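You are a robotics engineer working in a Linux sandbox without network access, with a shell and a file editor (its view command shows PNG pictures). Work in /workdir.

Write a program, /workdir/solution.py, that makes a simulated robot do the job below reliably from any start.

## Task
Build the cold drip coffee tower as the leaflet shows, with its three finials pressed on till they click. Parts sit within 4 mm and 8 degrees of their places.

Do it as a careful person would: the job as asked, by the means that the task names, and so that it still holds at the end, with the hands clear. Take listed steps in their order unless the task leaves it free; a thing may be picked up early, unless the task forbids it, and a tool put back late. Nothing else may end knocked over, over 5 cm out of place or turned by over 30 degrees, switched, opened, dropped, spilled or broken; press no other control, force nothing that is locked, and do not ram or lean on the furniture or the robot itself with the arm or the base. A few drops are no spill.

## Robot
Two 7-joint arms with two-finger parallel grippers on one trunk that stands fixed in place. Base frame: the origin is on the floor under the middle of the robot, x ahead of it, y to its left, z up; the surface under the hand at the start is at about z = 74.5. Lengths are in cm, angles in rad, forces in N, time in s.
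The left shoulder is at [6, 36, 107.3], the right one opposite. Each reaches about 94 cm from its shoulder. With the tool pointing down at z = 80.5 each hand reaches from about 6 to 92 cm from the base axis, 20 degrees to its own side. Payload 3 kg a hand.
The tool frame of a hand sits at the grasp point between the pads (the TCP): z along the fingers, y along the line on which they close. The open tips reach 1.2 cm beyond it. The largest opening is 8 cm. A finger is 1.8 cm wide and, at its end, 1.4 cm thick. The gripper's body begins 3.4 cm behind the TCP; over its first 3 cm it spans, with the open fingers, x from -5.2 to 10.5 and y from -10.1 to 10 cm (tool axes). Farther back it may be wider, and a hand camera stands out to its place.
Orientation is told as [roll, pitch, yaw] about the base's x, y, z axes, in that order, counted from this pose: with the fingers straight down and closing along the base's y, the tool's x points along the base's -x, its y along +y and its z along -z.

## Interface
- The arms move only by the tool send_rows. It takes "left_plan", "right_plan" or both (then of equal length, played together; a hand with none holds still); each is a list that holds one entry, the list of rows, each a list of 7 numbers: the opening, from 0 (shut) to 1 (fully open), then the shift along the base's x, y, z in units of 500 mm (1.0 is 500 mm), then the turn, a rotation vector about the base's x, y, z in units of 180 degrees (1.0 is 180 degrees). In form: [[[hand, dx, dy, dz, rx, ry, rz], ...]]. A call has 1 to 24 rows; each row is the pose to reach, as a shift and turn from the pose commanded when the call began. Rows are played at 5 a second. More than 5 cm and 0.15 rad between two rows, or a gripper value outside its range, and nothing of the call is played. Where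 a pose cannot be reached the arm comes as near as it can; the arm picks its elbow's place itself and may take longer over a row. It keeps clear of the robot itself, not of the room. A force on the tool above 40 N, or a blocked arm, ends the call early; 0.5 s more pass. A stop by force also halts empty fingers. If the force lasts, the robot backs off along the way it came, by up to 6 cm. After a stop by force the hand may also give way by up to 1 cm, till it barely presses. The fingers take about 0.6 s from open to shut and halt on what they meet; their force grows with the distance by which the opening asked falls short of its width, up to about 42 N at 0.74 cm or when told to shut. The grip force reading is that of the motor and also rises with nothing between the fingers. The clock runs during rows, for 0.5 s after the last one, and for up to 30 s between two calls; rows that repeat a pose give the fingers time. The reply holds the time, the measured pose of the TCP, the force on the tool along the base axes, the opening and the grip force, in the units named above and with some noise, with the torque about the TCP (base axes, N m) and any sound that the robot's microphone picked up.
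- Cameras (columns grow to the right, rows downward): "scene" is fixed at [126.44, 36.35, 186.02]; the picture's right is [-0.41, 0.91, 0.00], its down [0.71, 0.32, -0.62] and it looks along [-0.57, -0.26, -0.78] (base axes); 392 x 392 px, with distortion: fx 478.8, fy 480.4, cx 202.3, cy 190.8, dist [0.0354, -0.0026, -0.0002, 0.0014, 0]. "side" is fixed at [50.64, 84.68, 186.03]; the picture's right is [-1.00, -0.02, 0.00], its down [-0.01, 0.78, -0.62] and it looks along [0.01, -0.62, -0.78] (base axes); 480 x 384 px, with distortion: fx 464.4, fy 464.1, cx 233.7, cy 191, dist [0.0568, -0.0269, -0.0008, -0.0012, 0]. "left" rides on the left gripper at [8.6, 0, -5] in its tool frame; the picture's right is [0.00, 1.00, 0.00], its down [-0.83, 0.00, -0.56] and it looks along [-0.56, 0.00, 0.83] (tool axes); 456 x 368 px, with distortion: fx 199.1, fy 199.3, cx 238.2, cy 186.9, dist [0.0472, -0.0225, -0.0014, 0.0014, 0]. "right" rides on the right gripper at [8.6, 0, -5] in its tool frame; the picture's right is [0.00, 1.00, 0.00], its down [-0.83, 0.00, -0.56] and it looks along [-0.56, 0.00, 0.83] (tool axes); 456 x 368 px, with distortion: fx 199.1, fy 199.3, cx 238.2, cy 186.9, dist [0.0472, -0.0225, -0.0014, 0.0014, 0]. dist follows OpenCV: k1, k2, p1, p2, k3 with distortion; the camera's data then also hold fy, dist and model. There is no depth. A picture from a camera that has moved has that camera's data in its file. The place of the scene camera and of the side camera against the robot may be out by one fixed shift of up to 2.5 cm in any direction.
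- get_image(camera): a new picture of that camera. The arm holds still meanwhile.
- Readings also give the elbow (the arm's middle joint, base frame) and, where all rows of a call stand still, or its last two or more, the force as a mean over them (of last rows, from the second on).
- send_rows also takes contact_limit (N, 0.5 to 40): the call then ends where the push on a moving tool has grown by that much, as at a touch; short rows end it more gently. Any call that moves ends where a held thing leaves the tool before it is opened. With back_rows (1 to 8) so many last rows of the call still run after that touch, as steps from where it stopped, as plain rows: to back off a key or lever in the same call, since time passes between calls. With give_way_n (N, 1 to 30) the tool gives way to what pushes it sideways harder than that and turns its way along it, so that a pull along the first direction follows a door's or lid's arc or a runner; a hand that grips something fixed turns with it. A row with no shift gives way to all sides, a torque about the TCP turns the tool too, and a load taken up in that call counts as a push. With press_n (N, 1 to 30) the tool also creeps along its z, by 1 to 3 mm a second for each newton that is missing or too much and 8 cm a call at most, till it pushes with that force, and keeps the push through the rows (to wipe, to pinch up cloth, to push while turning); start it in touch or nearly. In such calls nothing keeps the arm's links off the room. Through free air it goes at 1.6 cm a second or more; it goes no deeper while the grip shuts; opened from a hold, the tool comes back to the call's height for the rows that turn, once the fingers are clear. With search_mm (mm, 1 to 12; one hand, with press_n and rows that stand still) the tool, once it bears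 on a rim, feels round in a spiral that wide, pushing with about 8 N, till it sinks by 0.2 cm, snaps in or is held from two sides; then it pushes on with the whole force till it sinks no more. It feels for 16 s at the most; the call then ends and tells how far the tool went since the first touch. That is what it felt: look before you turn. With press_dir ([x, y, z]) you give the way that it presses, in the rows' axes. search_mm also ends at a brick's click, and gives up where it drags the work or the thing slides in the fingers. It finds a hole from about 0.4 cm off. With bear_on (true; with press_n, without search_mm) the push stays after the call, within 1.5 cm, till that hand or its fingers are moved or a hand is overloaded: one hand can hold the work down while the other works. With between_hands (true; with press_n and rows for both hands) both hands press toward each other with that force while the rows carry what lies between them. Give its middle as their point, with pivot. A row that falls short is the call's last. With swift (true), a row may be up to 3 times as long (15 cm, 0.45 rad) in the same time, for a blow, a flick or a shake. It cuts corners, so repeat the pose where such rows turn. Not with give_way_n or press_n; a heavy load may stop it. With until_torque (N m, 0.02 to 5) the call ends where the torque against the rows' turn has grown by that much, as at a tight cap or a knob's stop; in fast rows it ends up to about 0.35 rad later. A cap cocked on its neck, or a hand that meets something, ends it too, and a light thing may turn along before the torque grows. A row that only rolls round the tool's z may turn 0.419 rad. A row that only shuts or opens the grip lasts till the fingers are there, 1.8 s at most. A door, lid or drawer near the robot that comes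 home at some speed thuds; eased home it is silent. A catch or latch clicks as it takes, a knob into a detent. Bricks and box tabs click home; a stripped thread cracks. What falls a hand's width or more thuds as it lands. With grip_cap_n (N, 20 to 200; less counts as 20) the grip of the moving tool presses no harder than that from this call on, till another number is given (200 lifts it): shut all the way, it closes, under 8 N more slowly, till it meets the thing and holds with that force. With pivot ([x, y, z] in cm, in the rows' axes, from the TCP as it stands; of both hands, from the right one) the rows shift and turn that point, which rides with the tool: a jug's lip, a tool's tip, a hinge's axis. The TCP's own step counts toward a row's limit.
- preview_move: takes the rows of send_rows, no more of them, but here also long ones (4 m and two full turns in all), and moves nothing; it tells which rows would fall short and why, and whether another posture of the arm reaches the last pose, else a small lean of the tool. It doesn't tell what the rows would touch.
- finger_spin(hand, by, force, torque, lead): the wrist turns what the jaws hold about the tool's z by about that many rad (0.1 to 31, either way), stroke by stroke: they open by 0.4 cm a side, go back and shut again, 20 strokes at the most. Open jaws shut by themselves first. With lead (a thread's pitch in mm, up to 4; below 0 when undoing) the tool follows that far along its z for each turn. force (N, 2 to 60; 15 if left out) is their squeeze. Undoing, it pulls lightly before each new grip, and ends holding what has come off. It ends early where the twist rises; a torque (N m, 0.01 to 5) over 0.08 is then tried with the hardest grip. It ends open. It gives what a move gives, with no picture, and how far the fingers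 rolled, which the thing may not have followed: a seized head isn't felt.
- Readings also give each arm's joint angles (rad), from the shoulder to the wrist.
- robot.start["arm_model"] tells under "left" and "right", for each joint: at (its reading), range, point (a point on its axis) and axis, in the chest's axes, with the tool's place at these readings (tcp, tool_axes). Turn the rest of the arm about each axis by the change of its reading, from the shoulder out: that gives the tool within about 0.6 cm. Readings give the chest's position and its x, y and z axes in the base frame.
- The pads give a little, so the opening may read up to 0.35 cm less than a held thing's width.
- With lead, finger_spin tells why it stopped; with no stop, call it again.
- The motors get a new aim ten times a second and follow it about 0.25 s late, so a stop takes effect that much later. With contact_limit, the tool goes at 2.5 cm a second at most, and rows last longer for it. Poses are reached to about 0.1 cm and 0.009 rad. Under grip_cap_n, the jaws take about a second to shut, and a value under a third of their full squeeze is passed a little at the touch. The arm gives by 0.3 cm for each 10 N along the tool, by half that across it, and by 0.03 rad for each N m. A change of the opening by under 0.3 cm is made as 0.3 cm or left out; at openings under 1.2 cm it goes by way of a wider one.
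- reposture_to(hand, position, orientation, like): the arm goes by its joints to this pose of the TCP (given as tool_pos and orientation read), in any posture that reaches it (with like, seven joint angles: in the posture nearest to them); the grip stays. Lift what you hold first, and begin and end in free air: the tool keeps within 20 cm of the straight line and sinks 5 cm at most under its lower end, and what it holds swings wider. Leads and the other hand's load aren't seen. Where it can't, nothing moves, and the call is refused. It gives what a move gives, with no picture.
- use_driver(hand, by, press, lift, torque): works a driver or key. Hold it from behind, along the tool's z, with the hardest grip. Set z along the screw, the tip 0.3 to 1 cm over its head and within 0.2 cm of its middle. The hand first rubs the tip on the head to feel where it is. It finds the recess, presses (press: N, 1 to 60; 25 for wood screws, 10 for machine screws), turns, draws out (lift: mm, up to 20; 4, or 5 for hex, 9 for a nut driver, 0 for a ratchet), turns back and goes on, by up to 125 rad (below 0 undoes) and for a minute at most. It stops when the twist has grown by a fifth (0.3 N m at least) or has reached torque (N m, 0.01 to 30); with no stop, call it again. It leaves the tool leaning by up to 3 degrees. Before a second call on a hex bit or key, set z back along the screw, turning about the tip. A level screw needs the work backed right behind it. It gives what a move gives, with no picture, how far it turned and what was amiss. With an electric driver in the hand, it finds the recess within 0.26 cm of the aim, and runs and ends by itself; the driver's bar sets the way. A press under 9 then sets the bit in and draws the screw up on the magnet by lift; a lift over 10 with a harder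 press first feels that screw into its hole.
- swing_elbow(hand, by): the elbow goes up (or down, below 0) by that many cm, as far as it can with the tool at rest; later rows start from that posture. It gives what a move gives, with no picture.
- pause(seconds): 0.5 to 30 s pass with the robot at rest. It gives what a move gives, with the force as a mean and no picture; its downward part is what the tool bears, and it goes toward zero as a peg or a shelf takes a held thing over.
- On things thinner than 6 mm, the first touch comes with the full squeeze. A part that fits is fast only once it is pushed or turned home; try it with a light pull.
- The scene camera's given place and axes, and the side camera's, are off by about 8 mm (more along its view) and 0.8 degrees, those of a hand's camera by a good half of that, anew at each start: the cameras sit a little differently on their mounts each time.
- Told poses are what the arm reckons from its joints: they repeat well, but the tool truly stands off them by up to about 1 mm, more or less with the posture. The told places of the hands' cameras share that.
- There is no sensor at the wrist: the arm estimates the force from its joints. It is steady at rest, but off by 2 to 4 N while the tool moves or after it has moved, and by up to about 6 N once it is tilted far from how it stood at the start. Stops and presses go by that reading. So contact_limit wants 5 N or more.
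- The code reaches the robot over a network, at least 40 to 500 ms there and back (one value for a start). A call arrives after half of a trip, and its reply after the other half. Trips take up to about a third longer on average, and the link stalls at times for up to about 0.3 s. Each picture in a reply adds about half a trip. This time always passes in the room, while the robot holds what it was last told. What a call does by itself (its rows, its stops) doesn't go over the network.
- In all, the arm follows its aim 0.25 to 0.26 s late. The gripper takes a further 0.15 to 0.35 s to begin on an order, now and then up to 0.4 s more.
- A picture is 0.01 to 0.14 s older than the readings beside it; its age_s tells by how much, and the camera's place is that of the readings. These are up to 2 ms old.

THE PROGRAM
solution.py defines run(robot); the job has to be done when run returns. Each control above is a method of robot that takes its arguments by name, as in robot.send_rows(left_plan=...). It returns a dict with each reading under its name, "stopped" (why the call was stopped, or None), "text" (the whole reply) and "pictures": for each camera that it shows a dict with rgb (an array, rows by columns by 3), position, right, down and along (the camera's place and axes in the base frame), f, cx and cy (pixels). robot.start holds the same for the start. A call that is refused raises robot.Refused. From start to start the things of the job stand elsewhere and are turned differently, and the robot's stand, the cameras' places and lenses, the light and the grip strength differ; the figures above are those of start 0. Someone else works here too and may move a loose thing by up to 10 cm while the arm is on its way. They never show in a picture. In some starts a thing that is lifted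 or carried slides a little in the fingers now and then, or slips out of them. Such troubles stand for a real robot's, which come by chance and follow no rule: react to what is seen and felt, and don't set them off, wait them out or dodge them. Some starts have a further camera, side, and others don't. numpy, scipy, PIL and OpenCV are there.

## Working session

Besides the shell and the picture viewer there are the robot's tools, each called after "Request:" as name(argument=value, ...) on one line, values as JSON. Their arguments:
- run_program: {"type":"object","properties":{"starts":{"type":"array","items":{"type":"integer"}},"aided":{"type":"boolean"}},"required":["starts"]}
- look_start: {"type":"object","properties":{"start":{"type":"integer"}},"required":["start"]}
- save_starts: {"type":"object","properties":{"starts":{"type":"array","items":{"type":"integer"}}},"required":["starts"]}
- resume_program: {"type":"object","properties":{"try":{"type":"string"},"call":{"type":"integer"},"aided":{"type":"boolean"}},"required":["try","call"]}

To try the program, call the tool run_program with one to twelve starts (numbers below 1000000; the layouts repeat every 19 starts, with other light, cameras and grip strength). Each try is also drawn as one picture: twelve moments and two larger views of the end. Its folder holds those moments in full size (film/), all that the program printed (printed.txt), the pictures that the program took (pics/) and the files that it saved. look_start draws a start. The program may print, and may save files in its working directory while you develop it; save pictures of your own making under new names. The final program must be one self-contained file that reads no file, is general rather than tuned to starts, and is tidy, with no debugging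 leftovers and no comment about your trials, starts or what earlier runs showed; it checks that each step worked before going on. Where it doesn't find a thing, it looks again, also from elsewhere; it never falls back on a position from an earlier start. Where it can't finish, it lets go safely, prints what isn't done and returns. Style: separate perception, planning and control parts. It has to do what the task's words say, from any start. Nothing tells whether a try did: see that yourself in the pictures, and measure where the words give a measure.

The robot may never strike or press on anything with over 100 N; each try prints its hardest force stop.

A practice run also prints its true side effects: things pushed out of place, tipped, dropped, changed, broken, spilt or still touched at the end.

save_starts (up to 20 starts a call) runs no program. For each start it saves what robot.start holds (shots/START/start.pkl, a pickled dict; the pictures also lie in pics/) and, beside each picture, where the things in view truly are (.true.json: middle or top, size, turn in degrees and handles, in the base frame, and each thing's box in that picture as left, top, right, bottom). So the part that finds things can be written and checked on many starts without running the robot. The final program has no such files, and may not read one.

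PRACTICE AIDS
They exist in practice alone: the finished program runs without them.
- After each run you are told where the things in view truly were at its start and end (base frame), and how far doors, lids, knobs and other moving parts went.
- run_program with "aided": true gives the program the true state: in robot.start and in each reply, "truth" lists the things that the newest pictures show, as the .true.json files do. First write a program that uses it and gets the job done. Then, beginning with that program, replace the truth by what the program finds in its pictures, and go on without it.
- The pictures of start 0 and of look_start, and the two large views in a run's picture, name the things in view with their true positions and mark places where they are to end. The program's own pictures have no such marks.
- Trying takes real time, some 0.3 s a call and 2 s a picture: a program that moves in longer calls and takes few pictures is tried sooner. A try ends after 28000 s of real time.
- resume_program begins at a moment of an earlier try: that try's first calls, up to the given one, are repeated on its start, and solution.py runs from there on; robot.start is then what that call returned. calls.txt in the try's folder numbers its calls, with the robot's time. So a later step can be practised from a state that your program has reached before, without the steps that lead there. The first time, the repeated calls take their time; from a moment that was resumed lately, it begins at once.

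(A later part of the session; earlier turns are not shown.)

```bash
cd /workdir && cat src/j_plan.py src/k_arm.py
```

```text
# ---- Grips and moves -----------------------------------------------------------------

LIFT = 4.0  # how far a part is raised straight up from where it was
DECK_SPAN = 5.8  # from the hole in a deck's middle to its rim


def open_gap(width):
    """The opening with which the hand comes to a part and leaves it."""
    return min(8.0, width + 1.6)


def lift_of(kind):
    """A finial may lie under a deck's rim, so it is raised just a little and then drawn out."""
    return 0.8 if kind is FINIAL else LIFT


@dataclass
class Grips:
    """Ways to hold a part."""
    poses: np.ndarray  # of the tool, in the part's frame
    widths: np.ndarray
    costs: np.ndarray
    sure: np.ndarray  # whether the part can be set into the tower with it


def deck_grips():
    """A deck is taken by its hole and its rim, best from straight above and midway between two pin holes."""
    for bearing, height, side, pitch in itertools.product(range(0, 120, 15), (0.65, 1.35), (-90, 90), (0, -25, 25)):
        axes = tool_axes(*np.radians([bearing + side, pitch]))
        sure = bearing == 60 and not pitch
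        yield make_pose(4.85 * heading(np.radians(bearing)) + height * UP, axes), DECK_SPAN, 1.4 * (height - 0.65), sure


def bite_of(kind, grip, width):
    """How far the fingertips reach past the first place where the pads touch the part."""
    depths = np.arange(0, 1.8, 0.05)
    pads = lattice(np.linspace(-0.7, 0.7, 5), [width / 2], 1.2 - depths)[:, 0]
    gaps = kind.distance(to_world(grip, pads)).min(0)
    return depths[gaps < gaps.min() + 0.04].max()


def round_grips(kind):
    """The jaws close across the axis, and the fingers slant against it as far as the hand fits."""
    slants = [*range(-165, 181, 15), *[-52, -22, 22, 52] * (kind is FINIAL)]
    for rank, (height, width) in enumerate(kind.grips + kind.makeshifts):
        hand = np.concatenate([HAND_BODY, finger_spheres(width + 0.3), finger_spheres(open_gap(width))])
        for slant, back in itertools.product(slants, (0, 0.22, 0.45, 0.7)):
            axes = tool_axes(0, np.radians(slant))
            grip = make_pose(height * UP - back * axes[:, 2], axes)
            skin = to_local(grip, kind.skin)
            on_palm = (np.abs(skin[:, 0]) < 2.2) & (skin[:, 2] < -3.15)
            fits = (kind.distance(to_world(grip, hand[:, :3])) - hand[:, 3]).min() > -0.12 and not on_palm.any()
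            lack = max(0.8 - bite_of(kind, grip, width), 0)
            if fits and lack < 0.3:
                yield grip, width, 0.3 * rank + 0.8 * back + 0.3 * (slant != 0) + 6 * lack, rank < len(kind.grips)


@functools.lru_cache(maxsize=None)
def grips_of(kind, makeshifts):
    rows = deck_grips() if kind is DECK else round_grips(kind)
    return Grips(*map(np.array, zip(*[row for row in rows if makeshifts or row[-1]])))


def spins_of(kind, pose):
    """The poses in which a part takes up the same space as in this one."""
    if kind.keyed:
        return pose @ spun(np.arange(3) * 2 * np.pi / 3)
    level = np.arctan2(pose[2, 1], pose[2, 0]) if abs(pose[2, 2]) < 0.999 else -np.arctan2(pose[1, 0], pose[0, 0])
    return pose @ spun(level + np.arange(24) * np.pi / 12)


def rate_grips(kind, grips, widths, pose, things, table_z, chains, slack=0.3):
    """The tool's pose for each grip and spin of a part, and its cost for each arm.

    The hand's model is generous; at a price it may reach into things by the slack.
    """
    tools = spins_of(kind, pose) @ grips[:, None]
    flat = tools.reshape(-1, 4, 4)
    hands = np.repeat([hand_spheres(open_gap(width)) for width in widths], tools.shape[1], 0)
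    lean = angle_between(flat[:, :3, 2], -UP)
    chosen = np.flatnonzero(lean < 1.65)
    chosen = chosen[hand_gaps(flat[chosen], hands[chosen], [], table_z)[:, 0] > -slack]
    gaps = FAR
    for shift in (0 * UP, lift_of(kind) * UP, -LIFT * flat[:, :3, 2]):
        gaps = np.minimum(gaps, hand_gaps(shifted(flat, shift)[chosen], hands[chosen], things, table_z))
        chosen, gaps = chosen[gaps.min(1) > -slack], gaps[gaps.min(1) > -slack]
    cramp = 1.5 * np.exp(-gaps / 0.4) + 0.5 * np.exp(-gaps) + 30 * np.maximum(-gaps, 0)
    plain = 0.8 * lean[chosen] + 0.6 * lean[chosen] ** 2 + cramp.sum(1)
    costs = np.full((len(chains), len(flat)), np.inf)
    for row, chain in zip(costs, chains):
        row[chosen] = plain + posture_costs(chain, flat[chosen], things, table_z)
    return tools, costs.reshape(len(chains), *tools.shape[:2])


def retreat_of(kind, grip):
    """How far the hand has to draw back from a grip till the fingertips are well clear of the part."""
    return 3.2 - min(to_local(grip, kind.skin)[:, 2].min(), 0)


def drawn_back(tool, distance):
    return shifted(tool, -distance * tool[:3, 2])


@dataclass
class Move:
    """One pick and place."""
    cost: float = np.inf
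    arm: int = 0
    take: np.ndarray = None  # the tool's pose at the pick
    width: float = 0.0  # of the part between the pads
    goal: np.ndarray = None  # the part's pose at the end
    seat: Seat = None  # None where the part is only put by
    as_ball: bool = False  # a finial taken like an upright one, however it lies


def cheapest(*moves):
    return min(moves, key=lambda move: move.cost)


def upright(part):
    return Part(part.kind, pose_from(part.kind, part.centre, UP))


class Planner:
    """Finds the moves that bring a part into the tower, among the things that stand round it."""

    FAIR_COST = 9.0

    def __init__(self, part, seats, tower, bench, chains, arm_costs, failed, later=None):
        """Moves like the failed ones cost more. Later is what will stand there when the part goes in."""
        self.part, self.tower, self.bench, self.chains = part, tower, bench, chains
        self.arm_costs, self.failed = np.asarray(arm_costs), failed
        self.things = bench.obstacles(part)
        self.later = later or self.things
        self.sure, self.all = grips_of(part.kind, False), grips_of(part.kind, True)
        self.puts = {seat: self.rate_puts(tower.goal(seat)) for seat in seats}

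    def rate(self, grips, pose, things):
        return rate_grips(self.part.kind, grips.poses, grips.widths, pose, things, self.bench.height, self.chains)

    def rate_takes(self, grips, pose):
        tools, costs = self.rate(grips, pose, self.things)
        costs += grips.costs[:, None] + self.arm_costs[:, None, None]
        for move in self.failed:
            unlike = 3 - (tools[..., :3, :3] * move.take[:3, :3]).sum((-1, -2))
            costs[move.arm] += 0.7 + 2 * np.exp(-unlike / 0.4)
        return tools, costs

    def rate_puts(self, goal):
        """The cost of each grip at a seat, which the camera sees badly from below."""
        tools, costs = self.rate(self.sure, goal, self.later)
        return (costs + 2 * np.maximum(-tools[..., 2, 0] - 0.3, 0)).min(2)

    def takes(self):
        """The tool's poses and their costs for all grips at the part."""
        return self.rate_takes(self.all, self.part.pose)

    def within_reach(self):
        return np.isfinite(self.takes[1]).any()

    @staticmethod
    def move_to(goal, grips, takes, puts, seat=None):
        """The cheapest way to a goal, given what each grip costs at the part and there."""
        tools, totals = takes[0], takes[1] + puts[..., None]
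        arm, grip, spin = np.unravel_index(np.argmin(totals), totals.shape)
        return Move(totals[arm, grip, spin], arm, tools[grip, spin], grips.widths[grip], goal, seat)

    def direct(self):
        takes = self.rate_takes(self.sure, self.part.pose)
        return cheapest(Move(), *[self.move_to(self.tower.goal(seat), self.sure, takes, puts, seat)
                                  for seat, puts in self.puts.items()])

    def onward_cost(self, pose):
        """What it will cost to bring the part into the tower from a pose."""
        takes = self.rate(self.sure, pose, self.later)[1].min(2) + self.sure.costs
        return min([(takes + puts).min() for puts in self.puts.values()], default=0)

    def free_spots(self, count, chain):
        """Bare places within easy reach of an arm, with room for the hand, not far from the part."""
        bare = self.bench.bare[self.tower.distance(self.bench.bare) > 20]
        room = np.full(len(bare), 14.0)
        for thing in self.bench.stands + self.bench.things(self.part):
            room = np.minimum(room, np.min([thing.distance(bare + UP * height) + spare
                                            for height, spare in ((1, 4), (6, 0), (12, 0))], 0))
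        stretch = np.abs(np.linalg.norm((bare - chain.shoulder)[:, :2], axis=1) - 47)
        values = room - 0.25 * np.maximum(stretch - 10, 0) - 0.07 * np.linalg.norm(bare - self.part.centre, axis=1)
        values[room < self.part.reach + 5] = -np.inf
        for _ in range(count):
            if len(bare) and np.isfinite(values.max()):
                spot = bare[np.argmax(values)]
                values[np.linalg.norm(bare - spot, axis=1) < 14] = -np.inf
                yield spot

    def rest_poses(self, spot):
        """How the part may be let go at a spot: the pose, the pose it will settle in, and a cost."""
        kind = self.part.kind
        for tilts in np.radians(kind.rests):
            for level in heading(np.arange(8 if tilts[0] else 1) * np.pi / 4):
                axes = np.outer(np.sin(tilts), level) + np.outer(np.cos(tilts), UP)
                poses = pose_from(kind, spot + kind.rest_height(axes)[:, None] * UP, axes)
                yield *poses, (tilts[1] > 0) + (tilts[0] != tilts[1]) * (1 + abs(tilts[0] - tilts[1]))

    def by_way_of_a_rest(self):
        """The move to a place from which the part goes in more easily; the cost includes going on from there."""
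        best, (tools, costs) = Move(), self.takes
        usable = np.isfinite(costs).any((0, 2))
        grips, takes = Grips(*[values[usable] for values in vars(self.all).values()]), (tools[usable], costs[:, usable])
        for spot in self.free_spots(4 * usable.any(), self.chains[np.argmin(costs.min((1, 2)))]):
            for pose, settled, cost in self.rest_poses(spot):
                move = self.move_to(pose, grips, takes, self.rate(grips, pose, self.things)[1].min(2))
                if move.cost + cost < best.cost:
                    move.cost += cost + min(self.onward_cost(settled), 30)
                    best = cheapest(best, move)
                if best.cost < 1.3 * self.FAIR_COST:
                    return best
            if best.cost < 2 * self.FAIR_COST:
                break
        return best

    def as_ball(self, rise):
        """A finial is round enough to be brought into the open by any grip, best along or across its axis."""
        shifts = np.r_[[0 * UP], 0.4 * heading(np.arange(12) * np.pi / 6)]
        room = gaps_to(self.part.centre + shifts[:, None], [0], self.things, self.bench.height)[:, 1:].min(1)
        ball = shifted(upright(self.part).pose, shifts[np.argmax(np.minimum(room, 1.5))] + rise * UP)
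        tools, costs = self.rate_takes(self.sure, ball)
        askew = np.sin(2 * angle_between(tools[..., :3, 1], self.part.axis)) ** 2
        shallow = (tools[..., :3, 3] - self.part.centre)[..., 2] > 0.85
        takes = tools, costs + 2 * askew + 3 * shallow + self.FAIR_COST + 2
        moves = [self.move_to(goal, self.sure, takes, self.rate(self.sure, goal, self.things)[1].min(2))
                 for goal in map(make_pose, self.free_spots(3, self.chains[np.argmin(costs.min((1, 2)))]))]
        return replace(cheapest(Move(), *moves), as_ball=True)

    def aside(self):
        """The best move that only puts the part by."""
        move = self.by_way_of_a_rest()
        cramped = self.part.kind is FINIAL and self.takes[1].min() > 4
        return cheapest(move, self.as_ball(0), self.as_ball(0.25)) if cramped else move

    def best(self):
        move = self.direct()
        return move if move.cost < self.FAIR_COST else cheapest(move, self.aside())


def placements(arm, goal, bench):
    """The tool poses that bring the part in an arm's hand to a goal, the best first."""
    tools, costs = rate_grips(arm.load.kind, inverse(arm.load.pose)[None], [arm.gap], goal, bench.obstacles(),
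                              bench.height, [arm.chain], 0.5)
    tools, costs = tools[0], costs[0, 0] + 0.1 * np.abs(twist_between(arm.pose, tools[0]))
    return [tools[k] for k in np.argsort(costs) if np.isfinite(costs[k])]


def aligned(load, goal, tool):
    """The tool pose nearest to the given one that puts the held part at the goal."""
    axes = swing((tool @ load.pose)[:3, 2], goal[:3, 2]) @ (tool @ load.pose)[:3, :3]
    if load.kind.keyed:
        axes = max(spins_of(load.kind, goal)[:, :3, :3], key=lambda other: np.trace(other.T @ axes))
    return make_pose(goal[:3, 3], axes) @ inverse(load.pose)


# ======================================================================================
# Control
# ======================================================================================

class Mishap(Exception):
    """Something went otherwise than planned; the step may be tried again."""


class Impasse(Exception):
    """The job can't be finished."""


class Arm:
    """One arm with its gripper and its camera."""

    WIDEST, EMPTY = 8.0, 0.45

    def __init__(self, robot, side):
        self.robot, self.side, self.sign = robot, side, 1 if side == "left" else -1
        chest = make_pose(robot.start["chest position"], np.transpose(robot.start["chest axes"]))
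        self.chain = Chain(robot.start["arm_model"][side], chest)
        self.mount = np.eye(4)  # how the camera sits against its told place
        self.offset = np.zeros(3)  # from the tool's reading to its place as the camera's data give it
        self.opening, self.snaps = 1.0, 0
        self.load = None  # the part in the hand, with its pose in the tool's frame
        self.source = None  # that part as it lay before
        self.width = 0.0  # of that part where it was taken
        self.trail = []  # the paths by which it came
        self.load_views = []  # the newest pictures since the part was taken
        self.read(robot.start)

    def read(self, reply):
        axes = Rotation.from_euler("xyz", reply[f"{self.side}_orientation"]).as_matrix() @ TOOL_DOWN
        self.pose = make_pose(reply[f"{self.side}_tool_pos"] + self.offset, axes)
        self.joints = np.array(reply[f"{self.side}_joint angles"])
        self.gap = reply[f"{self.side}_finger_gap"]
        self.snaps += any(line.startswith("heard") and ("snap" in line or "click" in line)
                          for line in reply["text"].splitlines())
        return reply["stopped"]

    def held(self):
        return Part(self.load.kind, self.pose @ self.load.pose)

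    def rows(self, path, origin):
        """The rows for a path; their turns run on smoothly past half a turn."""
        turns = rotvec(path[:, :3, :3] @ origin[:3, :3].T)
        for k in range(1, len(turns)):
            same = turns[k] + 2 * np.pi * np.outer([0, -1, 1], unit(turns[k]))
            turns[k] = same[np.argmin(np.linalg.norm(same - turns[k - 1], axis=1))]
        return np.c_[np.full(len(path), self.opening), (path[:, :3, 3] - origin[:3, 3]) / 50, turns / np.pi]

    def send(self, rows, **options):
        """Plays rows and tells why they were stopped, if they were."""
        stopped = self.read(self.robot.send_rows(**{f"{self.side}_plan": [np.asarray(rows).tolist()]}, **options))
        if self.load and (self.gap < self.EMPTY or "left the tool" in (stopped or "")):
            raise Mishap(f"the {self.load.kind.name} slipped out of the {self.side} hand")
        return stopped

    def stand(self, count=1, **options):
        return self.send([[self.opening, 0, 0, 0, 0, 0, 0]] * count, **options)

    def play(self, path, **options):
        origin = self.pose
        while len(path):
            rows = self.rows(path[:23], origin)
            steps = np.pi * np.linalg.norm(np.diff(rows[:, 4:], axis=0), axis=1)
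            count = 1 + int(np.argmax(np.r_[(steps > 0.148) | (np.linalg.norm(rows[1:, 4:], axis=1) > 0.97), True]))
            stopped = self.send(np.r_[rows[:count], rows[count - 1:count]], **options)
            if stopped:
                return stopped
            origin, path = path[count - 1], path[count:]
        return None

    def go(self, pose, stride=4.0, **options):
        """Goes straight to a pose, by the stride in each row."""
        return self.play(path_through(self.pose, pose, stride=stride), **options)

    def is_at(self, pose, within=0.5):
        return (np.linalg.norm(self.pose[:3, 3] - pose[:3, 3]) < within
                and np.linalg.norm(rotvec(self.pose[:3, :3] @ pose[:3, :3].T)) < within / 10)

    def can_follow(self, path):
        few = path[np.unique(np.linspace(0, len(path) - 1, 24).round().astype(int))]
        try:
            reply = self.robot.preview_move(**{f"{self.side}_plan": [self.rows(few, self.pose).tolist()]})
        except self.robot.Refused:
            return False
        return "fall short" not in reply["text"]

    def set_gap(self, gap):
        if self.opening != gap / self.WIDEST:
            self.opening = gap / self.WIDEST
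            self.stand()

    def shut_on(self, width):
        """Closes the jaws in steps, so that they meet a part of this width gently."""
        self.opening = 0.0
        gaps = [gap for gap in width + np.arange(1.2, -0.5, -0.4) if gap > 1.3]
        self.send([[gap / self.WIDEST, 0, 0, 0, 0, 0, 0] for gap in gaps + [0]])

    def raise_elbow(self):
        """The elbow sags as the hand turns to and fro; this brings it back up while the tool stays."""
        easy, able = self.chain.solve(self.chain.forward(self.joints[None])[2], self.joints[None], 10, ease=0.4)
        high, now = self.chain.forward(np.r_[easy, [self.joints]])[0][:, 3, 2]
        if able[0] and high > now + 1.5:
            self.read(self.robot.swing_elbow(hand=self.side, by=float(high - now)))

    def is_contorted(self, by=1.3):
        """Whether the joints are far from the easy posture for the tool's pose."""
        return np.abs(self.joints - self.chain.reach(self.pose[None])[0][0]).max() > by

    def reposture(self, pose):
        """Goes to a pose by the joints, into an easy posture."""
        orientation = Rotation.from_matrix(pose[:3, :3] @ TOOL_DOWN).as_euler("xyz")
        like = self.chain.reach(pose[None])[0][0]
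        self.read(self.robot.reposture_to(hand=self.side, position=pose[:3, 3].tolist(),
                                          orientation=orientation.tolist(), like=like.tolist()))

    def look(self):
        picture = self.robot.get_image(camera=self.side)["pictures"][self.side]
        view = View(picture, self.mount, self.gap, self.load)
        self.offset = self.offset + view.tool[:3, 3] - self.pose[:3, 3]
        self.pose = view.tool
        self.load_views = self.load_views[-2:] + [view] if self.load else []
        return view
```

```bash
cd /workdir && sed -n 1,310p src/l_build.py
```

```text
NOMINAL_TABLE = 74.5
TOUCH = 6.0  # the push at which a feeling move ends
STRIDE, CARRYING_STRIDE = 4.0, 1.5  # in each row; a part that is dropped at speed would fly or roll far
STRAY = 10.0  # how far someone else may move a thing
SURVEY_HEIGHT = 33.5
SURVEY_POSES = [(58, 10, 0, 10), (36, 10, 0, 5), (36, 42, 0, 5), (58, 45, 0, 10), (62, 55, -80, 0), (70, 32, -150, 0),
                (45, 50, -70, 10), (45, 8, 60, 5), (66, 12, 50, 15)]  # x, y, yaw and pitch of the left hand


class Builder:
    """Takes the leaflet's steps one by one, and keeps track of where everything is."""

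    def __init__(self, robot):
        self.robot = robot
        self.arms = [Arm(robot, "left"), Arm(robot, "right")]
        self.bench, self.tower, self.active = Bench(NOMINAL_TABLE), None, None
        self.missing = []  # parts that have gone, where they were last
        self.reachable = {}  # parts that the tower won't keep the hands from, and where they were then
        self.errand = None  # the part for whose sake others are being taken away
        self.vain_searches = 0
        self.failures = 0  # in a row
        self.tried = []  # the moves that were begun meanwhile

    # ---- Getting about ---------------------------------------------------------------

    def travel(self, arm, end, then=None):
        """Goes to a pose by a clear path, such that the arm can go on straight to another."""
        arm.raise_elbow()
        if arm.load and not is_pinched(arm.load, arm.gap):
            self.look_at_load(arm)
        hand, stride = hand_spheres(arm.gap, arm.load), CARRYING_STRIDE if arm.load else STRIDE
        paths = (path for ways in ways_out(arm.pose, end) for path in routes(
            arm.chain, arm.joints, arm.pose, end, ways, hand, self.bench.obstacles(), self.bench.height, stride, then))
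        for path in itertools.islice(paths, 4):
            if arm.can_follow(path if then is None else np.r_[path, [then]]):
                arm.trail.append(np.r_[[arm.pose], path])
                stopped = arm.play(path)
                if stopped or not arm.is_at(end, 1.5):
                    raise Mishap(f"the {arm.side} arm was held up: {stopped}")
                return True
        return False

    def rise(self, arm, height):
        """Takes the whole hand above a height, straight up or drawn back first."""
        hand = hand_spheres(arm.gap, arm.load)
        lack = -hand_gaps(arm.pose[None], hand, [], height)[0, 0]
        return lack < 0.5 or any(self.travel(arm, shifted(drawn_back(arm.pose, back), lack * UP)) for back in (0, 4, 9))

    @contextlib.contextmanager
    def wary_of(self, arm, *hazes):
        """Lifts the hand above spaces in which something may be, and keeps the hands out of them meanwhile."""
        hand = hand_spheres(arm.gap, arm.load)
        gaps = hand_gaps(arm.pose[None], hand, hazes, self.bench.height)[0, 1:]
        if gaps.min() < 0:
            self.rise(arm, max(space.pose[2, 3] for space, gap in zip(hazes, gaps) if gap < 0) + 1)
        self.bench.hazes = list(hazes)
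        try:
            yield
        finally:
            self.bench.hazes = []

    def retrace(self, arm):
        """Goes back along the last path, if that is still clear."""
        path = arm.trail.pop() if arm.trail else None
        if path is None or not arm.is_at(path[-1], 1.0):
            return False
        gaps = hand_gaps(path, hand_spheres(arm.gap, arm.load), self.bench.obstacles(), self.bench.height)
        return bool((gaps >= np.minimum(gaps[-1], 0.3)).all()) and not arm.play(path[::-1])

    def backtracking(self, arm):
        """Yields where the arm is, and then at each earlier place to which it goes back."""
        for _ in range(4):
            yield
            if not self.retrace(arm):
                return

    def park(self, arm):
        pose = make_pose([33, 57 * arm.sign, self.bench.height + 37.5], TOOL_DOWN)
        if not any(arm.is_at(pose) or self.travel(arm, pose) for _ in self.backtracking(arm)):
            if not self.rise(arm, self.bench.height + 44):
                raise Mishap(f"the {arm.side} arm finds no way back")
            arm.reposture(shifted(pose, 10 * UP))
            arm.go(pose)
        if arm.is_contorted(0.6):
            arm.reposture(pose)

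    def use(self, arm):
        """Only one arm works at a time; the other waits at its side."""
        if self.active is not arm:
            self.park(self.arms[arm is self.arms[0]])
            self.active = arm
        return arm

    def arm_for(self, point):
        return self.use(self.active if self.active and abs(point[1]) < 8 else self.arms[int(point[1] < 0)])

    # ---- Looking ---------------------------------------------------------------------

    def look_at(self, arm, targets, count, choices=(), earlier=(), others=True):
        """Pictures of some points from several sides. The choices are the tool's axes to prefer."""
        hand, views = hand_spheres(arm.gap, arm.load), []
        yaws = np.array([0, 1.2, -1.2, 2.2, -2.2]) + RANDOM.uniform(-0.4, 0.4) * bool(self.failures)
        choices = [*choices, *[tool_axes(yaw) for yaw in yaws if not arm.load]]

        def plan(axes):
            eyes = [view.eye for view in [*earlier, *views]]
            return viewpoints(arm.chain, axes, targets, hand, arm.load, self.bench, count - len(views), eyes)

        worths = [plan(axes)[1] * (1.4 if k == 0 else 1) for k, axes in enumerate(choices)] if others else [0]
        for k in np.argsort(worths)[::-1]:
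            views += [arm.look() for tool in plan(choices[k])[0][::-1] if self.travel(arm, tool)]
            if len(views) == count:
                break
        return views

    def look_at_load(self, arm):
        """Takes a picture, and corrects how the load sits in the hand."""
        view = arm.look()
        arm.load = fit_load(arm.load, arm.load_views, self.bench.things())
        return view

    def look_round(self, arm, centre):
        """Pictures of the table round a place."""
        around = lattice(*[np.linspace(-13, 13, 5)] * 2, [0]).reshape(-1, 3)
        return self.look_at(arm, np.r_[centre[:2], self.bench.height + 3] + around, 4, [arm.pose[:3, :3]] * bool(arm.load))

    def sweep(self, arm, shift=0 * UP):
        """Pictures of the arm's half of the table from above."""
        views = []
        for x, y, yaw, pitch in SURVEY_POSES:
            pose = make_pose([x, y * arm.sign, self.bench.height + SURVEY_HEIGHT] + shift,
                             tool_axes(np.radians(yaw) * arm.sign, np.radians(pitch)))
            poses = shifted(pose, np.outer([0, 6, 12], UP))
            clear = hand_gaps(poses, hand_spheres(arm.WIDEST), self.bench.obstacles(), self.bench.height).min(1) > 2.5
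            if clear.any() and self.travel(self.use(arm), poses[clear][0]):
                arm.set_gap(arm.WIDEST)
                views.append(arm.look())
        return views

    def survey(self):
        """Finds how the cameras sit, and what is on the table."""
        for arm in self.arms:
            arm.go(shifted(arm.pose, max(0, NOMINAL_TABLE + SURVEY_HEIGHT - arm.pose[2, 3]) * UP))
        views, heights = [], []
        for arm in self.arms:
            own = self.sweep(arm)
            arm.mount, height = calibrate(own, NOMINAL_TABLE)
            views += own
            heights.append(height)
        self.bench = survey_bench(views, float(np.median([NOMINAL_TABLE, *heights])))

    def known(self, kind):
        return [part for part in self.bench.parts if part.kind is kind]

    def loose(self, kind=None):
        fixed = self.tower.parts() if self.tower else []
        return [part for part in self.bench.parts if kind in (None, part.kind) and part not in fixed]

    def lacking(self):
        return {kind: count - len(self.known(kind)) for kind, count in CONTENTS.items() if len(self.known(kind)) < count}

    def lose(self, part):
        if part in self.bench.parts:
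            self.bench.parts.remove(part)
        self.missing.append(part)

    def note_gone(self, views, *but):
        """Takes note of the loose parts that these views no longer show."""
        gone = [part for part in self.loose() if part not in but and is_gone(part, views, self.bench)]
        for part in gone:
            self.lose(part)
        return gone

    def search_near(self, part):
        """Looks round the place where a part was last."""
        views = self.look_round(self.arm_for(part.centre), part.centre)
        self.note_gone(views)
        low, high = part.centre[:2] - part.reach - 18, part.centre[:2] + part.reach + 18
        self.bench.parts += find_parts(self.lacking(), views, self.bench, self.bench.things(), low, high)

    def search_table(self):
        """Looks over the whole table for the parts that are lacking, from other places than before."""
        shift = np.r_[RANDOM.uniform(-5, 5, 2), 0]
        views = [view for arm in self.arms for view in self.sweep(arm, shift)]
        self.note_gone(views)
        low, high = self.bench.outline.min(0), self.bench.outline.max(0)
        self.bench.parts += find_parts(self.lacking(), views, self.bench, self.bench.things(), low, high)
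        if self.tower and self.lacking():
            self.search_tower(views)
        self.missing = []

    def search_tower(self, views):
        """Looks for parts that have fallen onto the tower."""
        middle, height = self.tower.foot.part.centre, self.tower.top() + 10 - self.bench.height
        arm = self.arm_for(middle)
        views = views + self.look_at(arm, np.concatenate([part.skin() for part in self.tower.parts()]), 3)
        self.bench.parts += find_parts(self.lacking(), views, self.bench, self.bench.things(),
                                       middle[:2] - 13, middle[:2] + 13, height, keen=True)

    def catch_up(self):
        """Looks for the parts that have gone, before a hand comes near the table again."""
        while self.missing:
            with self.wary_of(self.active, *[haze(part.centre, 18, self.bench.height + 15) for part in self.missing]):
                part = self.missing[0]
                self.search_near(part)
                self.missing = [other for other in self.missing[1:] if other.kind in self.lacking()]
                if part.kind in self.lacking():
                    self.search_table()

    def inspect(self, arm, part, choices=()):
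        """Takes close pictures of a part, and corrects its pose."""
        with self.wary_of(arm, haze(part.centre, part.kind.radius + STRAY, part.skin(200)[:, 2].max() - 1)):
            plain = part.kind in (SHORT_POST, LONG_POST, DECK) and part.axis[2] > 0.99
            views = self.look_at(arm, part.skin(), 2 if plain else 3, choices)
        if len(views) < 2:
            raise Mishap(f"the {arm.side} hand gets no view of the {part.kind.name}")
        if self.tower and part in self.tower.parts():
            self.follow_tower(arm, [], views)
            return views
        found = find_again(part, views, self.bench)
        if found is None:
            self.lose(part)
            raise Mishap(f"the {part.kind.name} is not where it was")
        part.pose, part.score = found.pose, found.score
        if self.note_gone(views, part):
            raise Mishap(f"the {self.missing[0].kind.name} has been moved")
        return views

    def confirm(self, part, views):
        """Checks that the newest view shows the part where the others did, and refines its pose."""
        things = self.bench.things(part)
        motion, share = fit_parts([part], views[-1:], things, spring([0.3, 0.3, 0.02], 0.01))
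        drift = np.linalg.norm(to_world(motion, part.centre[None])[0] - part.centre)
        if drift > 0.4 or share < 0.25 or is_gone(part, views[-1:], self.bench):
            raise Mishap(f"the {part.kind.name} has shifted")
        motion, _ = fit_parts([part], views, things, spring(0.2, 0.05), FINE)
        part.pose = levelled(Part(part.kind, motion @ part.pose), views, things).pose

    def follow_tower(self, arm, guides, views):
        """Corrects the tower's place from the views. If they don't show it there, finds it anew and says so."""
        if fit_tower(self.tower, guides, views, self.bench):
            return True
        foot = self.tower.foot.part
        with self.wary_of(arm, haze(foot.centre, BASE.radius + STRAY, self.tower.top())):
            views = self.look_round(arm, foot.centre)
        if not (views and find_tower(self.tower, views, self.bench)):
            raise Mishap("the tower is not where it was")
        return False

    # ---- Picking and placing ---------------------------------------------------------

    def planner(self, part, seats, later=None, change=0.3, bench=None):
        """The change is the cost of taking the other arm."""
        chains, costs = zip(*[(arm.chain, 0 if arm is self.active else change) for arm in self.arms])
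        return Planner(part, seats, self.tower, bench or self.bench, chains, costs, self.tried, later)

    def approach(self, arm, part, move, views):
        """Brings the open hand in front of a part, and adds a picture from there to the views.
        Tells whether the part is turned as the move supposes."""
        retreat = retreat_of(part.kind, inverse(part.pose) @ move.take)
        arm.set_gap(min(open_gap(move.width), arm.opening * arm.WIDEST))
        if not any(self.travel(arm, drawn_back(move.take, retreat), move.take) for _ in self.backtracking(arm)):
            raise Mishap(f"the {arm.side} arm finds no way to the {part.kind.name}")
        arm.set_gap(open_gap(move.width))
        views.append(arm.look())
        before = Part(part.kind, part.pose)
        self.confirm(part, views)
        if part.kind is not FINIAL:
            move.take = part.pose @ inverse(before.pose) @ move.take
            return True
        part.pose = (find_again(part, views, self.bench) or part).pose
        move.take = shifted(move.take, part.centre - before.centre)
        return move.as_ball or angle_between(part.axis, before.axis) < 0.35

    def pick(self, arm, part, move, views):
        kind, front = part.kind, drawn_back(move.take, retreat_of(part.kind, inverse(part.pose) @ move.take))
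        try:
            if not arm.is_at(front, 0.15):
                arm.go(front)
            arm.go(move.take, 0.45, contact_limit=TOUCH + 1)
            if not arm.is_at(move.take, 0.3):
                raise Mishap(f"the fingers met something at the {kind.name}")
            views.append(arm.look())
            self.confirm(part, views)
            arm.shut_on(move.width)
            if abs(arm.gap - move.width + 0.1) > 0.45 + 0.3 * move.as_ball:
                raise Mishap(f"the fingers closed to {arm.gap} cm on the {kind.name}")
        except Mishap:
            arm.set_gap(open_gap(move.width))
            arm.go(front, 1.5)
            raise
        arm.width, arm.source = move.width, part
        arm.load = squared_up(Part(kind, inverse(views[-1].tool) @ (upright(part) if move.as_ball else part).pose))
        self.bench.parts.remove(part)
        arm.go(shifted(arm.pose, max(lift_of(kind), self.tower.take_out(part)) * UP), 1.0)
        if kind is FINIAL:
            arm.go(drawn_back(arm.pose, LIFT), 1.0)

    def carry(self, arm, goal, above, targets=None):
        """Brings the load over its goal, with pictures of the targets on the way. Gives the pictures."""
        views, tools = [], placements(arm, goal, self.bench)[:8]
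        for tool in (tool for _ in self.backtracking(arm) for tool in tools):
            if targets is not None and len(views) < 2:
                views += self.look_at(arm, targets, 2, [tool[:3, :3]], views, others=False)
            if self.travel(arm, shifted(tool, above * UP), tool):
                return views + [self.look_at_load(arm)]
        raise Mishap(f"the {arm.side} arm finds no way to carry the {arm.load.kind.name}")

    def poise(self, arm, goal, above):
        """Brings the load to just above its goal. Gives a picture from there."""
```

```bash
cd /workdir && sed -n 311,620p src/l_build.py; cat devtail.py; cat droptail.py
```

```text
        if arm.go(shifted(aligned(arm.load, goal, arm.pose), above * UP), 0.5, contact_limit=2 * TOUCH):
            arm.go(shifted(arm.pose, 2 * UP), 1.0)
            raise Mishap(f"the {arm.load.kind.name} met something on its way down")
        return self.look_at_load(arm)

    def lower(self, arm, goal, above):
        """Lets the poised load down on its goal till it bears. Gives how far above the goal it has stopped."""
        target = aligned(arm.load, goal, arm.pose)
        if not arm.is_at(shifted(target, above * UP), 0.03):
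            arm.go(shifted(target, above * UP))
        return self.sink(arm, target)

    def sink(self, arm, target):
        arm.go(shifted(arm.pose, (target[2, 3] - 0.6 - arm.pose[2, 3]) * UP), 0.22, contact_limit=TOUCH)
        return arm.pose[2, 3] - target[2, 3]

    def insert(self, arm, seat):
        """Sets the load into its seat, and feels for the way in if it bears on a rim."""
        for _ in range(3):
            views = self.carry(arm, self.tower.goal(seat), seat.entry + 2.5, guide_points(self.tower, seat))
            if not self.follow_tower(arm, seat.supports, views):
                continue
            views.append(self.poise(arm, self.tower.goal(seat), seat.entry + 0.7))
            if not self.follow_tower(arm, seat.supports, views):
                continue
            left = self.lower(arm, self.tower.goal(seat), seat.entry + 0.7)
            for _ in range(2):
                if left > 0.3:
                    target = shifted(arm.pose, -left * UP)
                    arm.stand(5, press_n=9, search_mm=4, press_dir=[0, 0, -1])
                    arm.go(shifted(arm.pose, 0.3 * UP))
                    left = self.sink(arm, target)
            if abs(left) <= 0.35:
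                return
            arm.go(shifted(arm.pose, (seat.entry + 2.5 - left) * UP), 1.0)
        raise Mishap(f"the {seat.kind.name} does not go in")

    def release(self, arm):
        """Opens the hand and draws it back. Gives the part where it was let go."""
        part, retreat = arm.held(), retreat_of(arm.load.kind, inverse(arm.load.pose))
        arm.load = None
        arm.set_gap(open_gap(max(arm.gap, arm.width)))
        self.bench.parts.append(part)
        arm.go(drawn_back(arm.pose, retreat), 1.0)
        return part

    def check_seat(self, arm, part, seat):
        """Makes sure from pictures that a part that was let go sits in its seat."""
        views = [arm.look()]
        views += self.look_at(arm, part.skin(), 1, [arm.pose[:3, :3]], views)
        goal, things = self.tower.goal(seat), self.bench.things(part)
        start = Part(part.kind, shifted(part.pose, (goal[2, 3] - part.pose[2, 3]) * UP))
        motion, share = fit_parts([start], views, things, spring([0.2, 0.2, 0.1], 0.03))
        part.pose, part.score = motion @ start.pose, share
        if share < 0.25 or not self.tower.admit(part, seat):
            raise Mishap(f"the {part.kind.name} does not sit in its place")

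    def put_by(self, arm, goal):
        """Sets the load down on the table."""
        self.carry(arm, goal, LIFT)
        self.poise(arm, goal, 1.2)
        self.lower(arm, goal, 1.2)
        return self.release(arm)

    def put_back(self, arm):
        """Lets the load down again if it is still over the place where it was taken. Tells whether it did."""
        away = arm.held().centre - arm.source.centre
        if np.linalg.norm(away[:2]) > 1 or away[2] > 2 * LIFT or angle_between(arm.held().axis, arm.source.axis) > 0.3:
            return False
        self.sink(arm, shifted(arm.pose, -max(away[2], 0) * UP))
        self.release(arm)
        return True

    def shift(self, part, seats, later=None):
        """Makes one move with a part: into a seat, or by. With what will stand there later, only by."""
        rough = self.planner(part, seats, later).direct()
        if np.isfinite(rough.cost):
            arm, choices = self.use(self.arms[rough.arm]), [swing(rough.take[:3, 2], -UP) @ rough.take[:3, :3]]
        else:
            arm, choices = self.arm_for(part.centre), []
        views, change = self.inspect(arm, part, choices), 0.3
        if any(self.tower.admit(part, seat) for seat in seats):
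            return
        for _ in range(4):
            planner = self.planner(part, seats, later, change)
            move = planner.aside() if later else planner.best()
            if not np.isfinite(move.cost):
                raise Mishap(f"no grip was found for the {part.kind.name}")
            if self.arms[move.arm] is not arm:
                arm, change = self.use(self.arms[move.arm]), 10.0
                views = self.inspect(arm, part)
                continue
            self.tried.append(move)
            if self.approach(arm, part, move, views):
                break
            self.tried.pop()
        else:
            raise Mishap(f"it is not plain how the {part.kind.name} lies")
        self.pick(arm, part, move, views)
        if move.seat:
            snaps = arm.snaps
            self.insert(arm, move.seat)
            move.seat.pressed = part.kind is FINIAL and arm.snaps > snaps
            self.check_seat(arm, self.release(arm), move.seat)
        else:
            self.put_by(arm, move.goal)

    def blocker_of(self, part):
        """The part to put by first, where other parts are what keeps the hands from this one."""
        def within_reach(without):
            return self.planner(part, [], bench=self.bench.without(without)).within_reach()

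        def gap(other):
            return other.distance(part.skin()).min()

        if within_reach([]):
            return None
        near = sorted((other for other in self.loose() if other is not part and gap(other) < 12), key=gap)
        top = self.tower.last_in()[:5]
        if top and not within_reach(near):
            return top[0] if within_reach(near + top) else None
        movable = (other for other in near if np.isfinite(self.planner(other, []).aside().cost))
        return next(movable, None) if within_reach(near) else None

    def fetch(self, part, seats):
        """Moves a part, or first what is in the way."""
        blocker = self.blocker_of(part) if self.failures or part is self.errand else None
        if blocker:
            self.errand = part
        self.shift(*((blocker, []) if blocker else (part, seats)))

    def hover(self, top, gap, yaws):
        """Brings a hand with the fingers down to just above a point, at one of these yaws. Gives the arm."""
        tools = make_pose(top, turn(np.outer(yaws, UP)) @ TOOL_DOWN)
        for arm in sorted(self.arms, key=lambda arm: arm is not self.active):
            self.use(arm).set_gap(gap)
            costs = posture_costs(arm.chain, tools, self.bench.obstacles(), self.bench.height)
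            costs += 0.2 * np.abs(twist_between(arm.pose, tools))
            if any(self.travel(arm, shifted(tool, 2.5 * UP), tool) for tool in tools[np.argsort(costs)[:4]]):
                return arm
        raise Mishap("the arms find no way to a finial")

    def straighten(self, seat):
        """Pinches a finial from two sides in turn, which sets it upright on its pin."""
        self.follow_tower(self.active, seat.supports, self.look_at(self.active, seat.part.skin(), 2))
        height, width = FINIAL.grips[0]
        middle = self.tower.goal(seat)[:3, 3] + (height + 0.15) * UP
        for yaw in (0, np.pi / 2):
            arm = self.hover(middle, open_gap(width), [yaw, yaw + np.pi])
            if not arm.go(make_pose(middle, arm.pose[:3, :3]), 0.45, contact_limit=TOUCH + 1):
                arm.set_gap(0)
                arm.set_gap(open_gap(width))
            arm.go(shifted(arm.pose, 4.5 * UP), 1.0)

    def press(self, seat):
        """Presses a finial home with the shut fingertips."""
        if self.failures:
            self.straighten(seat)
        top = self.tower.goal(seat)[:3, 3] + (FINIAL.height + 1.2) * UP
        arm = self.hover(top, 0, np.arange(12) * np.pi / 6)
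        snaps = arm.snaps
        arm.look()
        if -0.3 < self.sink(arm, make_pose(top)) < 0.18 + 0.1 * self.failures:
            arm.stand(10, press_n=30)
            for _ in range(6):
                if arm.snaps == snaps and arm.go(shifted(arm.pose, -0.15 * UP), 0.05):
                    break
        arm.go(shifted(arm.pose, 4.5 * UP), 1.0)
        seat.pressed = arm.snaps > snaps
        if not seat.pressed:
            raise Mishap("a finial has not clicked")

    # ---- The job ---------------------------------------------------------------------

    def recover(self):
        """After a mishap, brings the hands into a state from which a step can begin anew."""
        for arm in [arm for arm in self.arms if arm.load]:
            part, load, arm.load = arm.held(), arm.load, None
            arm.stand(4)
            if arm.gap < arm.EMPTY:
                arm.set_gap(min(arm.width, 2.0))
                self.lose(part)
                continue
            arm.load = load
            self.look_at_load(arm)
            if self.put_back(arm):
                continue
            if self.failures > 1:
                self.park(arm)
            planner = self.planner(arm.held(), [])
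            for goal in (pose for spot in planner.free_spots(3, arm.chain) for pose, _, _ in planner.rest_poses(spot)):
                if placements(arm, goal, self.bench):
                    self.put_by(arm, goal)
                    break
            else:
                raise Mishap(f"no place was found to put down the {part.kind.name}")

    def persist(self, done, action, tries):
        """Repeats an action till its aim is reached."""
        for _ in range(tries):
            if done():
                break
            try:
                self.recover()
                self.catch_up()
                if self.failures > 1 or self.active.is_contorted():
                    self.park(self.active)
                action()
                self.failures, self.tried = 0, []
            except (Mishap, self.robot.Refused) as mishap:
                print(f"Trying again: {mishap}")
                self.failures += 1
        return done()

    def find_base(self):
        if not self.known(BASE):
            return self.search_table()
        base = self.known(BASE)[0]
        self.inspect(self.arm_for(base.centre), base)
        self.tower = Tower(base)

    def crowding(self):
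        """The loose parts near the base of which it isn't known whether they can be reached in their turn."""
        return [part for part in self.loose() if self.tower.distance(part.centre) < 22
                and np.linalg.norm(part.centre - self.reachable.get(part, np.inf)) > 1]

    def make_room(self):
        """Moves a part away from the base if the tower would later keep the hands from it."""
        for part in self.crowding()[:1]:
            steps = [step for step in self.tower.steps if not self.finished(step)]
            before = list(itertools.takewhile(lambda step: step[0].kind is not part.kind, steps))
            coming = [Part(seat.kind, self.tower.goal(seat)) for seat in itertools.chain(*before)]
            if coming and len(before) < len(steps):
                if part.kind is FINIAL:
                    self.inspect(self.arm_for(part.centre), part)
                used = [other for step in before for other in self.loose(step[0].kind)]
                later, seats = self.bench.obstacles(part, *used) + coming, steps[len(before)]
                planner = self.planner(part, seats, later)
                if planner.onward_cost(part.pose) > planner.FAIR_COST + 2 and np.isfinite(planner.aside().cost):
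                    self.shift(part, seats, later)
            self.reachable[part] = part.centre

    def advance(self):
        """Does the next thing towards finishing the first step that isn't."""
        step = next(step for step in self.tower.steps if not self.finished(step))
        kind, free = step[0].kind, [seat for seat in step if not seat.part]
        unpressed = [seat for seat in step if seat.part and kind is FINIAL and not seat.pressed]
        here = self.active.pose[:3, 3]
        parts = sorted(self.loose(kind), key=lambda part: (round(part.axis[2]), np.linalg.norm(part.centre - here)))
        strays = [part for part in self.loose() if part is self.errand or self.tower.distance(part.centre) < BASE.radius]
        if strays and self.failures < 4:
            self.fetch(strays[0], free if strays[0].kind is kind else [])
        elif unpressed:
            self.press(unpressed[0])
        elif parts:
            self.fetch(parts[self.failures // 2 % len(parts)], free)
        elif self.vain_searches < 3:
            self.search_table()
            self.vain_searches += not self.loose(kind)
        else:
            raise Impasse(f"no {kind.name} is to be found")

    @staticmethod
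    def finished(seats):
        return all(seat.part and (seat.pressed or seat.kind is not FINIAL) for seat in seats)

    def build(self):
        self.survey()
        self.persist(lambda: not self.lacking(), self.search_table, 1)
        if not self.persist(lambda: self.tower, self.find_base, 5):
            raise Impasse("the base is not to be found")
        seats = []
        for step in self.tower.steps:
            seats += step
            self.persist(lambda: not self.crowding(), self.make_room, len(self.crowding()) + 4)
            if not self.persist(lambda: self.finished(seats), self.advance, 14 + 4 * len(step)):
                raise Impasse(f"the tries for the {step[0].kind.name} are used up")

    def leave(self):
        """Puts down what is still held, takes the hands away and tells what isn't done."""
        self.missing = []
        self.persist(lambda: not any(arm.load for arm in self.arms), lambda: None, 3)
        for arm in sorted(self.arms, key=lambda arm: arm is not self.active):
            try:
                self.park(arm)
            except (Mishap, self.robot.Refused) as mishap:
                print(f"The {arm.side} arm stays where it is: {mishap}")
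        undone = [step[0].kind.name for step in self.tower.steps if not self.finished(step)] if self.tower else ["all"]
        print(f"Not done: {', '.join(undone)}." if undone else "The tower is built.")


def run(robot):
    builder = Builder(robot)
    try:
        builder.build()
    except (Impasse, Mishap, robot.Refused) as mishap:
        print(f"Giving up: {mishap}")
    builder.leave()


# DEV ----------------------------------------------------------------------------------
import time as _t, pickle as _p, traceback as _tb, builtins as _b
np.set_printoptions(precision=2, suppress=True, linewidth=200)
_N={'drip tower base':BASE,'drip carafe':CARAFE,'short tower post':SHORT_POST,'long tower post':LONG_POST,'tower deck':DECK,'grounds glass':GROUNDS_GLASS,'filter stone':STONE,'water flask':FLASK,'flask lid':LID,'finial':FINIAL}
_KN={v:k for k,v in list(globals().items()) if isinstance(v,Kind)}
_S=dict(truth=[],n=0,t=0,log=[],calls=0,f=None,b=None)
def _w(*a):
    print(f"{_S['t']:.0f}s c{_S['calls']} p{_S['n']}",*a,file=_S['f'],flush=True)
def _pk(p): return p and (_KN[p.kind],p.pose.copy(),p.score)
def _err(p):
    T=[t for t in _S['truth'] if _N.get(t['name']) is p.kind]
    if not T: return f'{p.centre} t{np.degrees(np.arccos(np.clip(p.axis[2],-1,1))):.0f} s{p.score:.2f} notruth'
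    t=min(T,key=lambda t:np.linalg.norm(p.centre-t['centre']))
    s=f"{p.centre} err{p.centre-t['centre']} t{np.degrees(np.arccos(np.clip(p.axis[2],-1,1))):.1f}/{t['tilt']} s{p.score:.2f}"
    if p.kind.keyed: s+=f" dyaw{(np.degrees(np.arctan2(p.pose[1,0],p.pose[0,0]))-t['yaw']-90+60)%120-60:.1f}"
    return s
class _R:
    def __init__(s,r): s.r=r; s.start=r.start; s.Refused=r.Refused
    def __getattr__(s,k):
        def f(**kw):
            try: o=getattr(s.r,k)(**kw)
            except s.Refused as e: _w('REFUSED',k,e); raise
            _S['calls']+=1; _S['t']=o.get('time_s',_S['t'])
            if k=='get_image':
                t=o.get('truth') or []; _S['truth']=t['things'] if isinstance(t,dict) else t
                _S['pic']={a:b for a,b in o['pictures'][kw['camera']].items() if a!='rgb'}
            ex=[x for x in o['text'].split('\n') if x and not x.startswith(('left_','right_','chest','time_s','left joints','right joints','stopped','every row','stops so far'))] if k!='get_image' else []
            if o['stopped'] or ex:
                side='left' if 'left_plan' in kw else 'right'
                _w('   ',k,(o['stopped'] or '')[:90],str(ex)[:230],o.get(side+'_tool_pos'),o.get(side+'_force'),o.get(side+'_finger_gap'))
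            if k=='reposture_to': _w('REPOSTURE',kw['hand'])
            return o
        return f
def _hook(c,name,after=None,before=None):
    o=getattr(c,name) if isinstance(c,type) else c[name]
    def f(*a,**k):
        if before: before(*a,**k)
        r=o(*a,**k)
        if after: after(r,*a,**k)
        return r
    if isinstance(c,type): setattr(c,name,f)
    else: c[name]=f
def _look(v,arm):
    v.n=_S['n']; _S['n']+=1
    _S['log'].append(dict(ev='view',n=v.n,side=arm.side,pic=_S['pic'],mount=arm.mount,gap=arm.gap,load=_pk(arm.load),truth=_S['truth'],joints=arm.joints,call=_S['calls']))
def _ev(ev,views=(),**k):
    B=_S['b']; bench=B.bench
    _S['log'].append(dict(ev=ev,views=[v.n for v in views],parts=[_pk(p) for p in bench.parts],fix=[_pk(p) if isinstance(p,Part) else (p.pose,p.section,p.half_width) for p in bench.fixtures],
        mats=[(p.pose,p.section,p.half_width) for p in bench.mats],outline=bench.outline,height=bench.height,bare=bench.bare if ev=='survey' else None,
        seats=[bench.parts.index(s.part) if s.part in bench.parts else None for s in B.tower.seats] if B.tower else None,**k))
def _held(arm): return Part(arm.load.kind,arm.pose@arm.load.pose,arm.load.score)
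_hook(Arm,'look',_look)
_hook(Builder,'__init__',lambda r,b,robot:_S.update(b=b))
_hook(Builder,'survey',lambda r,b:(_ev('survey'),_w('survey',b.bench.height,[(p.kind.name[:5],round(p.score,2)) for p in b.bench.parts+b.bench.fixtures if isinstance(p,Part)])))
_hook(globals(),'find_again',before=lambda p,v,bench:_ev('inspect',v,part=bench.parts.index(p)),after=lambda r,p,v,bench:_w('inspect',p.kind.name,len(v),_err(r) if r else 'NONE','moved %.1f'%np.linalg.norm(r.centre-p.centre) if r else ''))
_hook(Builder,'confirm',before=lambda b,p,v:_ev('confirm',v,part=b.bench.parts.index(p)),after=lambda r,b,p,v:_w('  confirm',_err(p)))
_hook(Builder,'pick',before=lambda b,arm,p,mv,v:_w('PICK',p.kind.name,arm.side,'c%.1f'%mv.cost,'ball' if mv.as_ball else 'seat' if mv.seat else 'rest','lean %.0f'%np.degrees(angle_between(mv.take[:3,2],-UP)),'slant %.0f'%np.degrees(angle_between(mv.take[:3,2],-p.axis))),after=lambda r,b,arm,*a:_w('  gap',arm.gap,'q',arm.joints))
_hook(Builder,'recover',before=lambda b:_p.dump(_S['log'],open('log.pkl','wb')))
_hook(globals(),'fit_tower',before=lambda t,g,v,b:_ev('tower',v,guides=[t.seats.index(s) for s in g]),after=lambda r,t,g,v,b:_w('  tower',r,'%.2f'%_S['tshare'],[_err(s.part) for s in g][:1]))
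_hook(globals(),'fit_parts',after=lambda r,p,*a,**k:p[0].kind is BASE and _S.update(tshare=r[1]))
_hook(globals(),'find_tower',before=lambda t,v,b:_ev('findtower',v),after=lambda r,t,v,b:_w('FINDTOWER',r,_err(t.foot.part)))
_hook(globals(),'find_parts',before=lambda w,v,bench,known,lo,hi,*a,**k:_S['b'].bench is bench and _ev('find',v,wanted={_KN[a]:b for a,b in w.items()},lo=lo,hi=hi))
def _play(r,arm,path,**k):
    if len(path)>3 and not r:
        q=arm.chain.follow(path[None],_S['q0'])[0][0,-1]; d=np.abs(q-arm.joints).max()
        _S['log'].append(dict(ev='play',side=arm.side,q0=_S['q0'],q1=arm.joints,path=path.astype('f4')))
_hook(Arm,'play',before=lambda arm,path,**k:_S.update(q0=arm.joints),after=_play)
def _elb(r,arm):
    if np.abs(arm.joints-_S['qe']).max()>1e-9: _w('  elbow',_S['qe'],arm.joints,arm.pose[:3,3]-_S['pe'])
_hook(Arm,'raise_elbow',before=lambda arm:_S.update(qe=arm.joints,pe=arm.pose[:3,3]),after=_elb)
_hook(globals(),'fit_load',before=lambda l,v,th:_ev('load',v,load=_pk(l)),after=lambda r,l,v,th:_w('  load',r.pose[:3,3]-l.pose[:3,3],np.degrees(rotvec(r.pose[:3,:3]@l.pose[:3,:3].T)),'s%.2f'%r.score))
_hook(Builder,'sink',before=lambda b,arm,t:arm.load and _w('  over',_err(_held(arm)),'lean %.0f'%np.degrees(angle_between(arm.pose[:3,2],-UP))),after=lambda r,b,arm,t:_w('  left %.2f'%r))
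_hook(globals(),'is_gone',after=lambda r,p,v,b:r and (_ev('gone',v,part=b.parts.index(p)),_w('GONE',p.kind.name,_err(p))))
_hook(Builder,'check_seat',before=lambda b,arm,p,s:_ev('seat',part=b.bench.parts.index(p),seat=b.tower.seats.index(s),first=_S['n']),after=lambda r,b,arm,p,s:_w('SEATED',p.kind.name,_err(p),'cpu %.0f'%_t.process_time()))
_hook(Builder,'put_back',after=lambda r,b,arm:_w('PUTBACK',r))
_hook(Builder,'blocker_of',after=lambda r,b,p:_w('BLOCKER',p.kind.name,r and r.kind.name))
_hook(Builder,'put_by',after=lambda r,b,arm,g:_w('PUTBY',r.kind.name,r.centre,r.axis))
_hook(Builder,'search_near',after=lambda r,b,p:_w('search_near',p.kind.name,[_err(q) for q in b.known(p.kind)]))
_hook(Builder,'search_table',after=lambda r,b:(_ev('search'),_w('search_table',{k.name:len(b.known(k)) for k in CONTENTS if len(b.known(k))<CONTENTS[k]})))
_hook(Builder,'travel',after=lambda r,b,arm,end,then=None:r or _w('NOWAY',arm.side,arm.pose[:3,3],end[:3,3],end[:3,2],arm.joints))
_hook(Builder,'retrace',after=lambda r,b,arm:_w('RETRACE',r))
_hook(Mishap,'__init__',lambda r,s,msg:_w('MISHAP',msg))
_run=run
def run(robot):
    _S['f']=open('dev.txt','w')
    try: _run(_R(robot))
    except Exception: _w(_tb.format_exc()); print(_tb.format_exc()[-600:])
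    _w('END cpu %.0f'%_t.process_time()); _p.dump(_S['log'],open('log.pkl','wb'))

# DEV forced drops
_DR=dict(rng=None,left=None,done=set(),p=P_)
def _picked(r,b,arm,p,mv,v):
    if _DR['rng'] is None: _DR['rng']=np.random.default_rng(int(abs(b.robot.start['left_tool_pos'][0]*100+b.robot.start['right_tool_pos'][1]*1000))+SEED_)
    g=_DR['rng']; _DR['left']=None
    if mv.seat and g.uniform()<_DR['p'].get(p.kind.name,_DR['p']['*']) and p.kind not in _DR['done']: _DR['left']=int(g.choice([2,3,4,4,5,5,6,7,9,12]));_DR['done'].add(p.kind)
_hook(Builder,'pick',after=_picked)
_send=Arm.send
def _send2(arm,rows,**k):
    if arm.load and _DR['left'] is not None and not k and len(rows)>4:
        n=min(_DR['left'],len(rows)-2); _DR['left']=None; rows=np.array(rows)[:n+2]; rows[max(0,n-2):,0]=min(1,(arm.gap+1.2)/8)
        arm.read(arm.robot.send_rows(**{arm.side+'_plan':[rows.tolist()]})); _w('DROP',arm.load.kind.name,arm.pose[:3,3])
        return _send(arm,[[0,0,0,0,0,0,0]]*5)
    return _send(arm,rows,**k)
Arm.send=_send2
```

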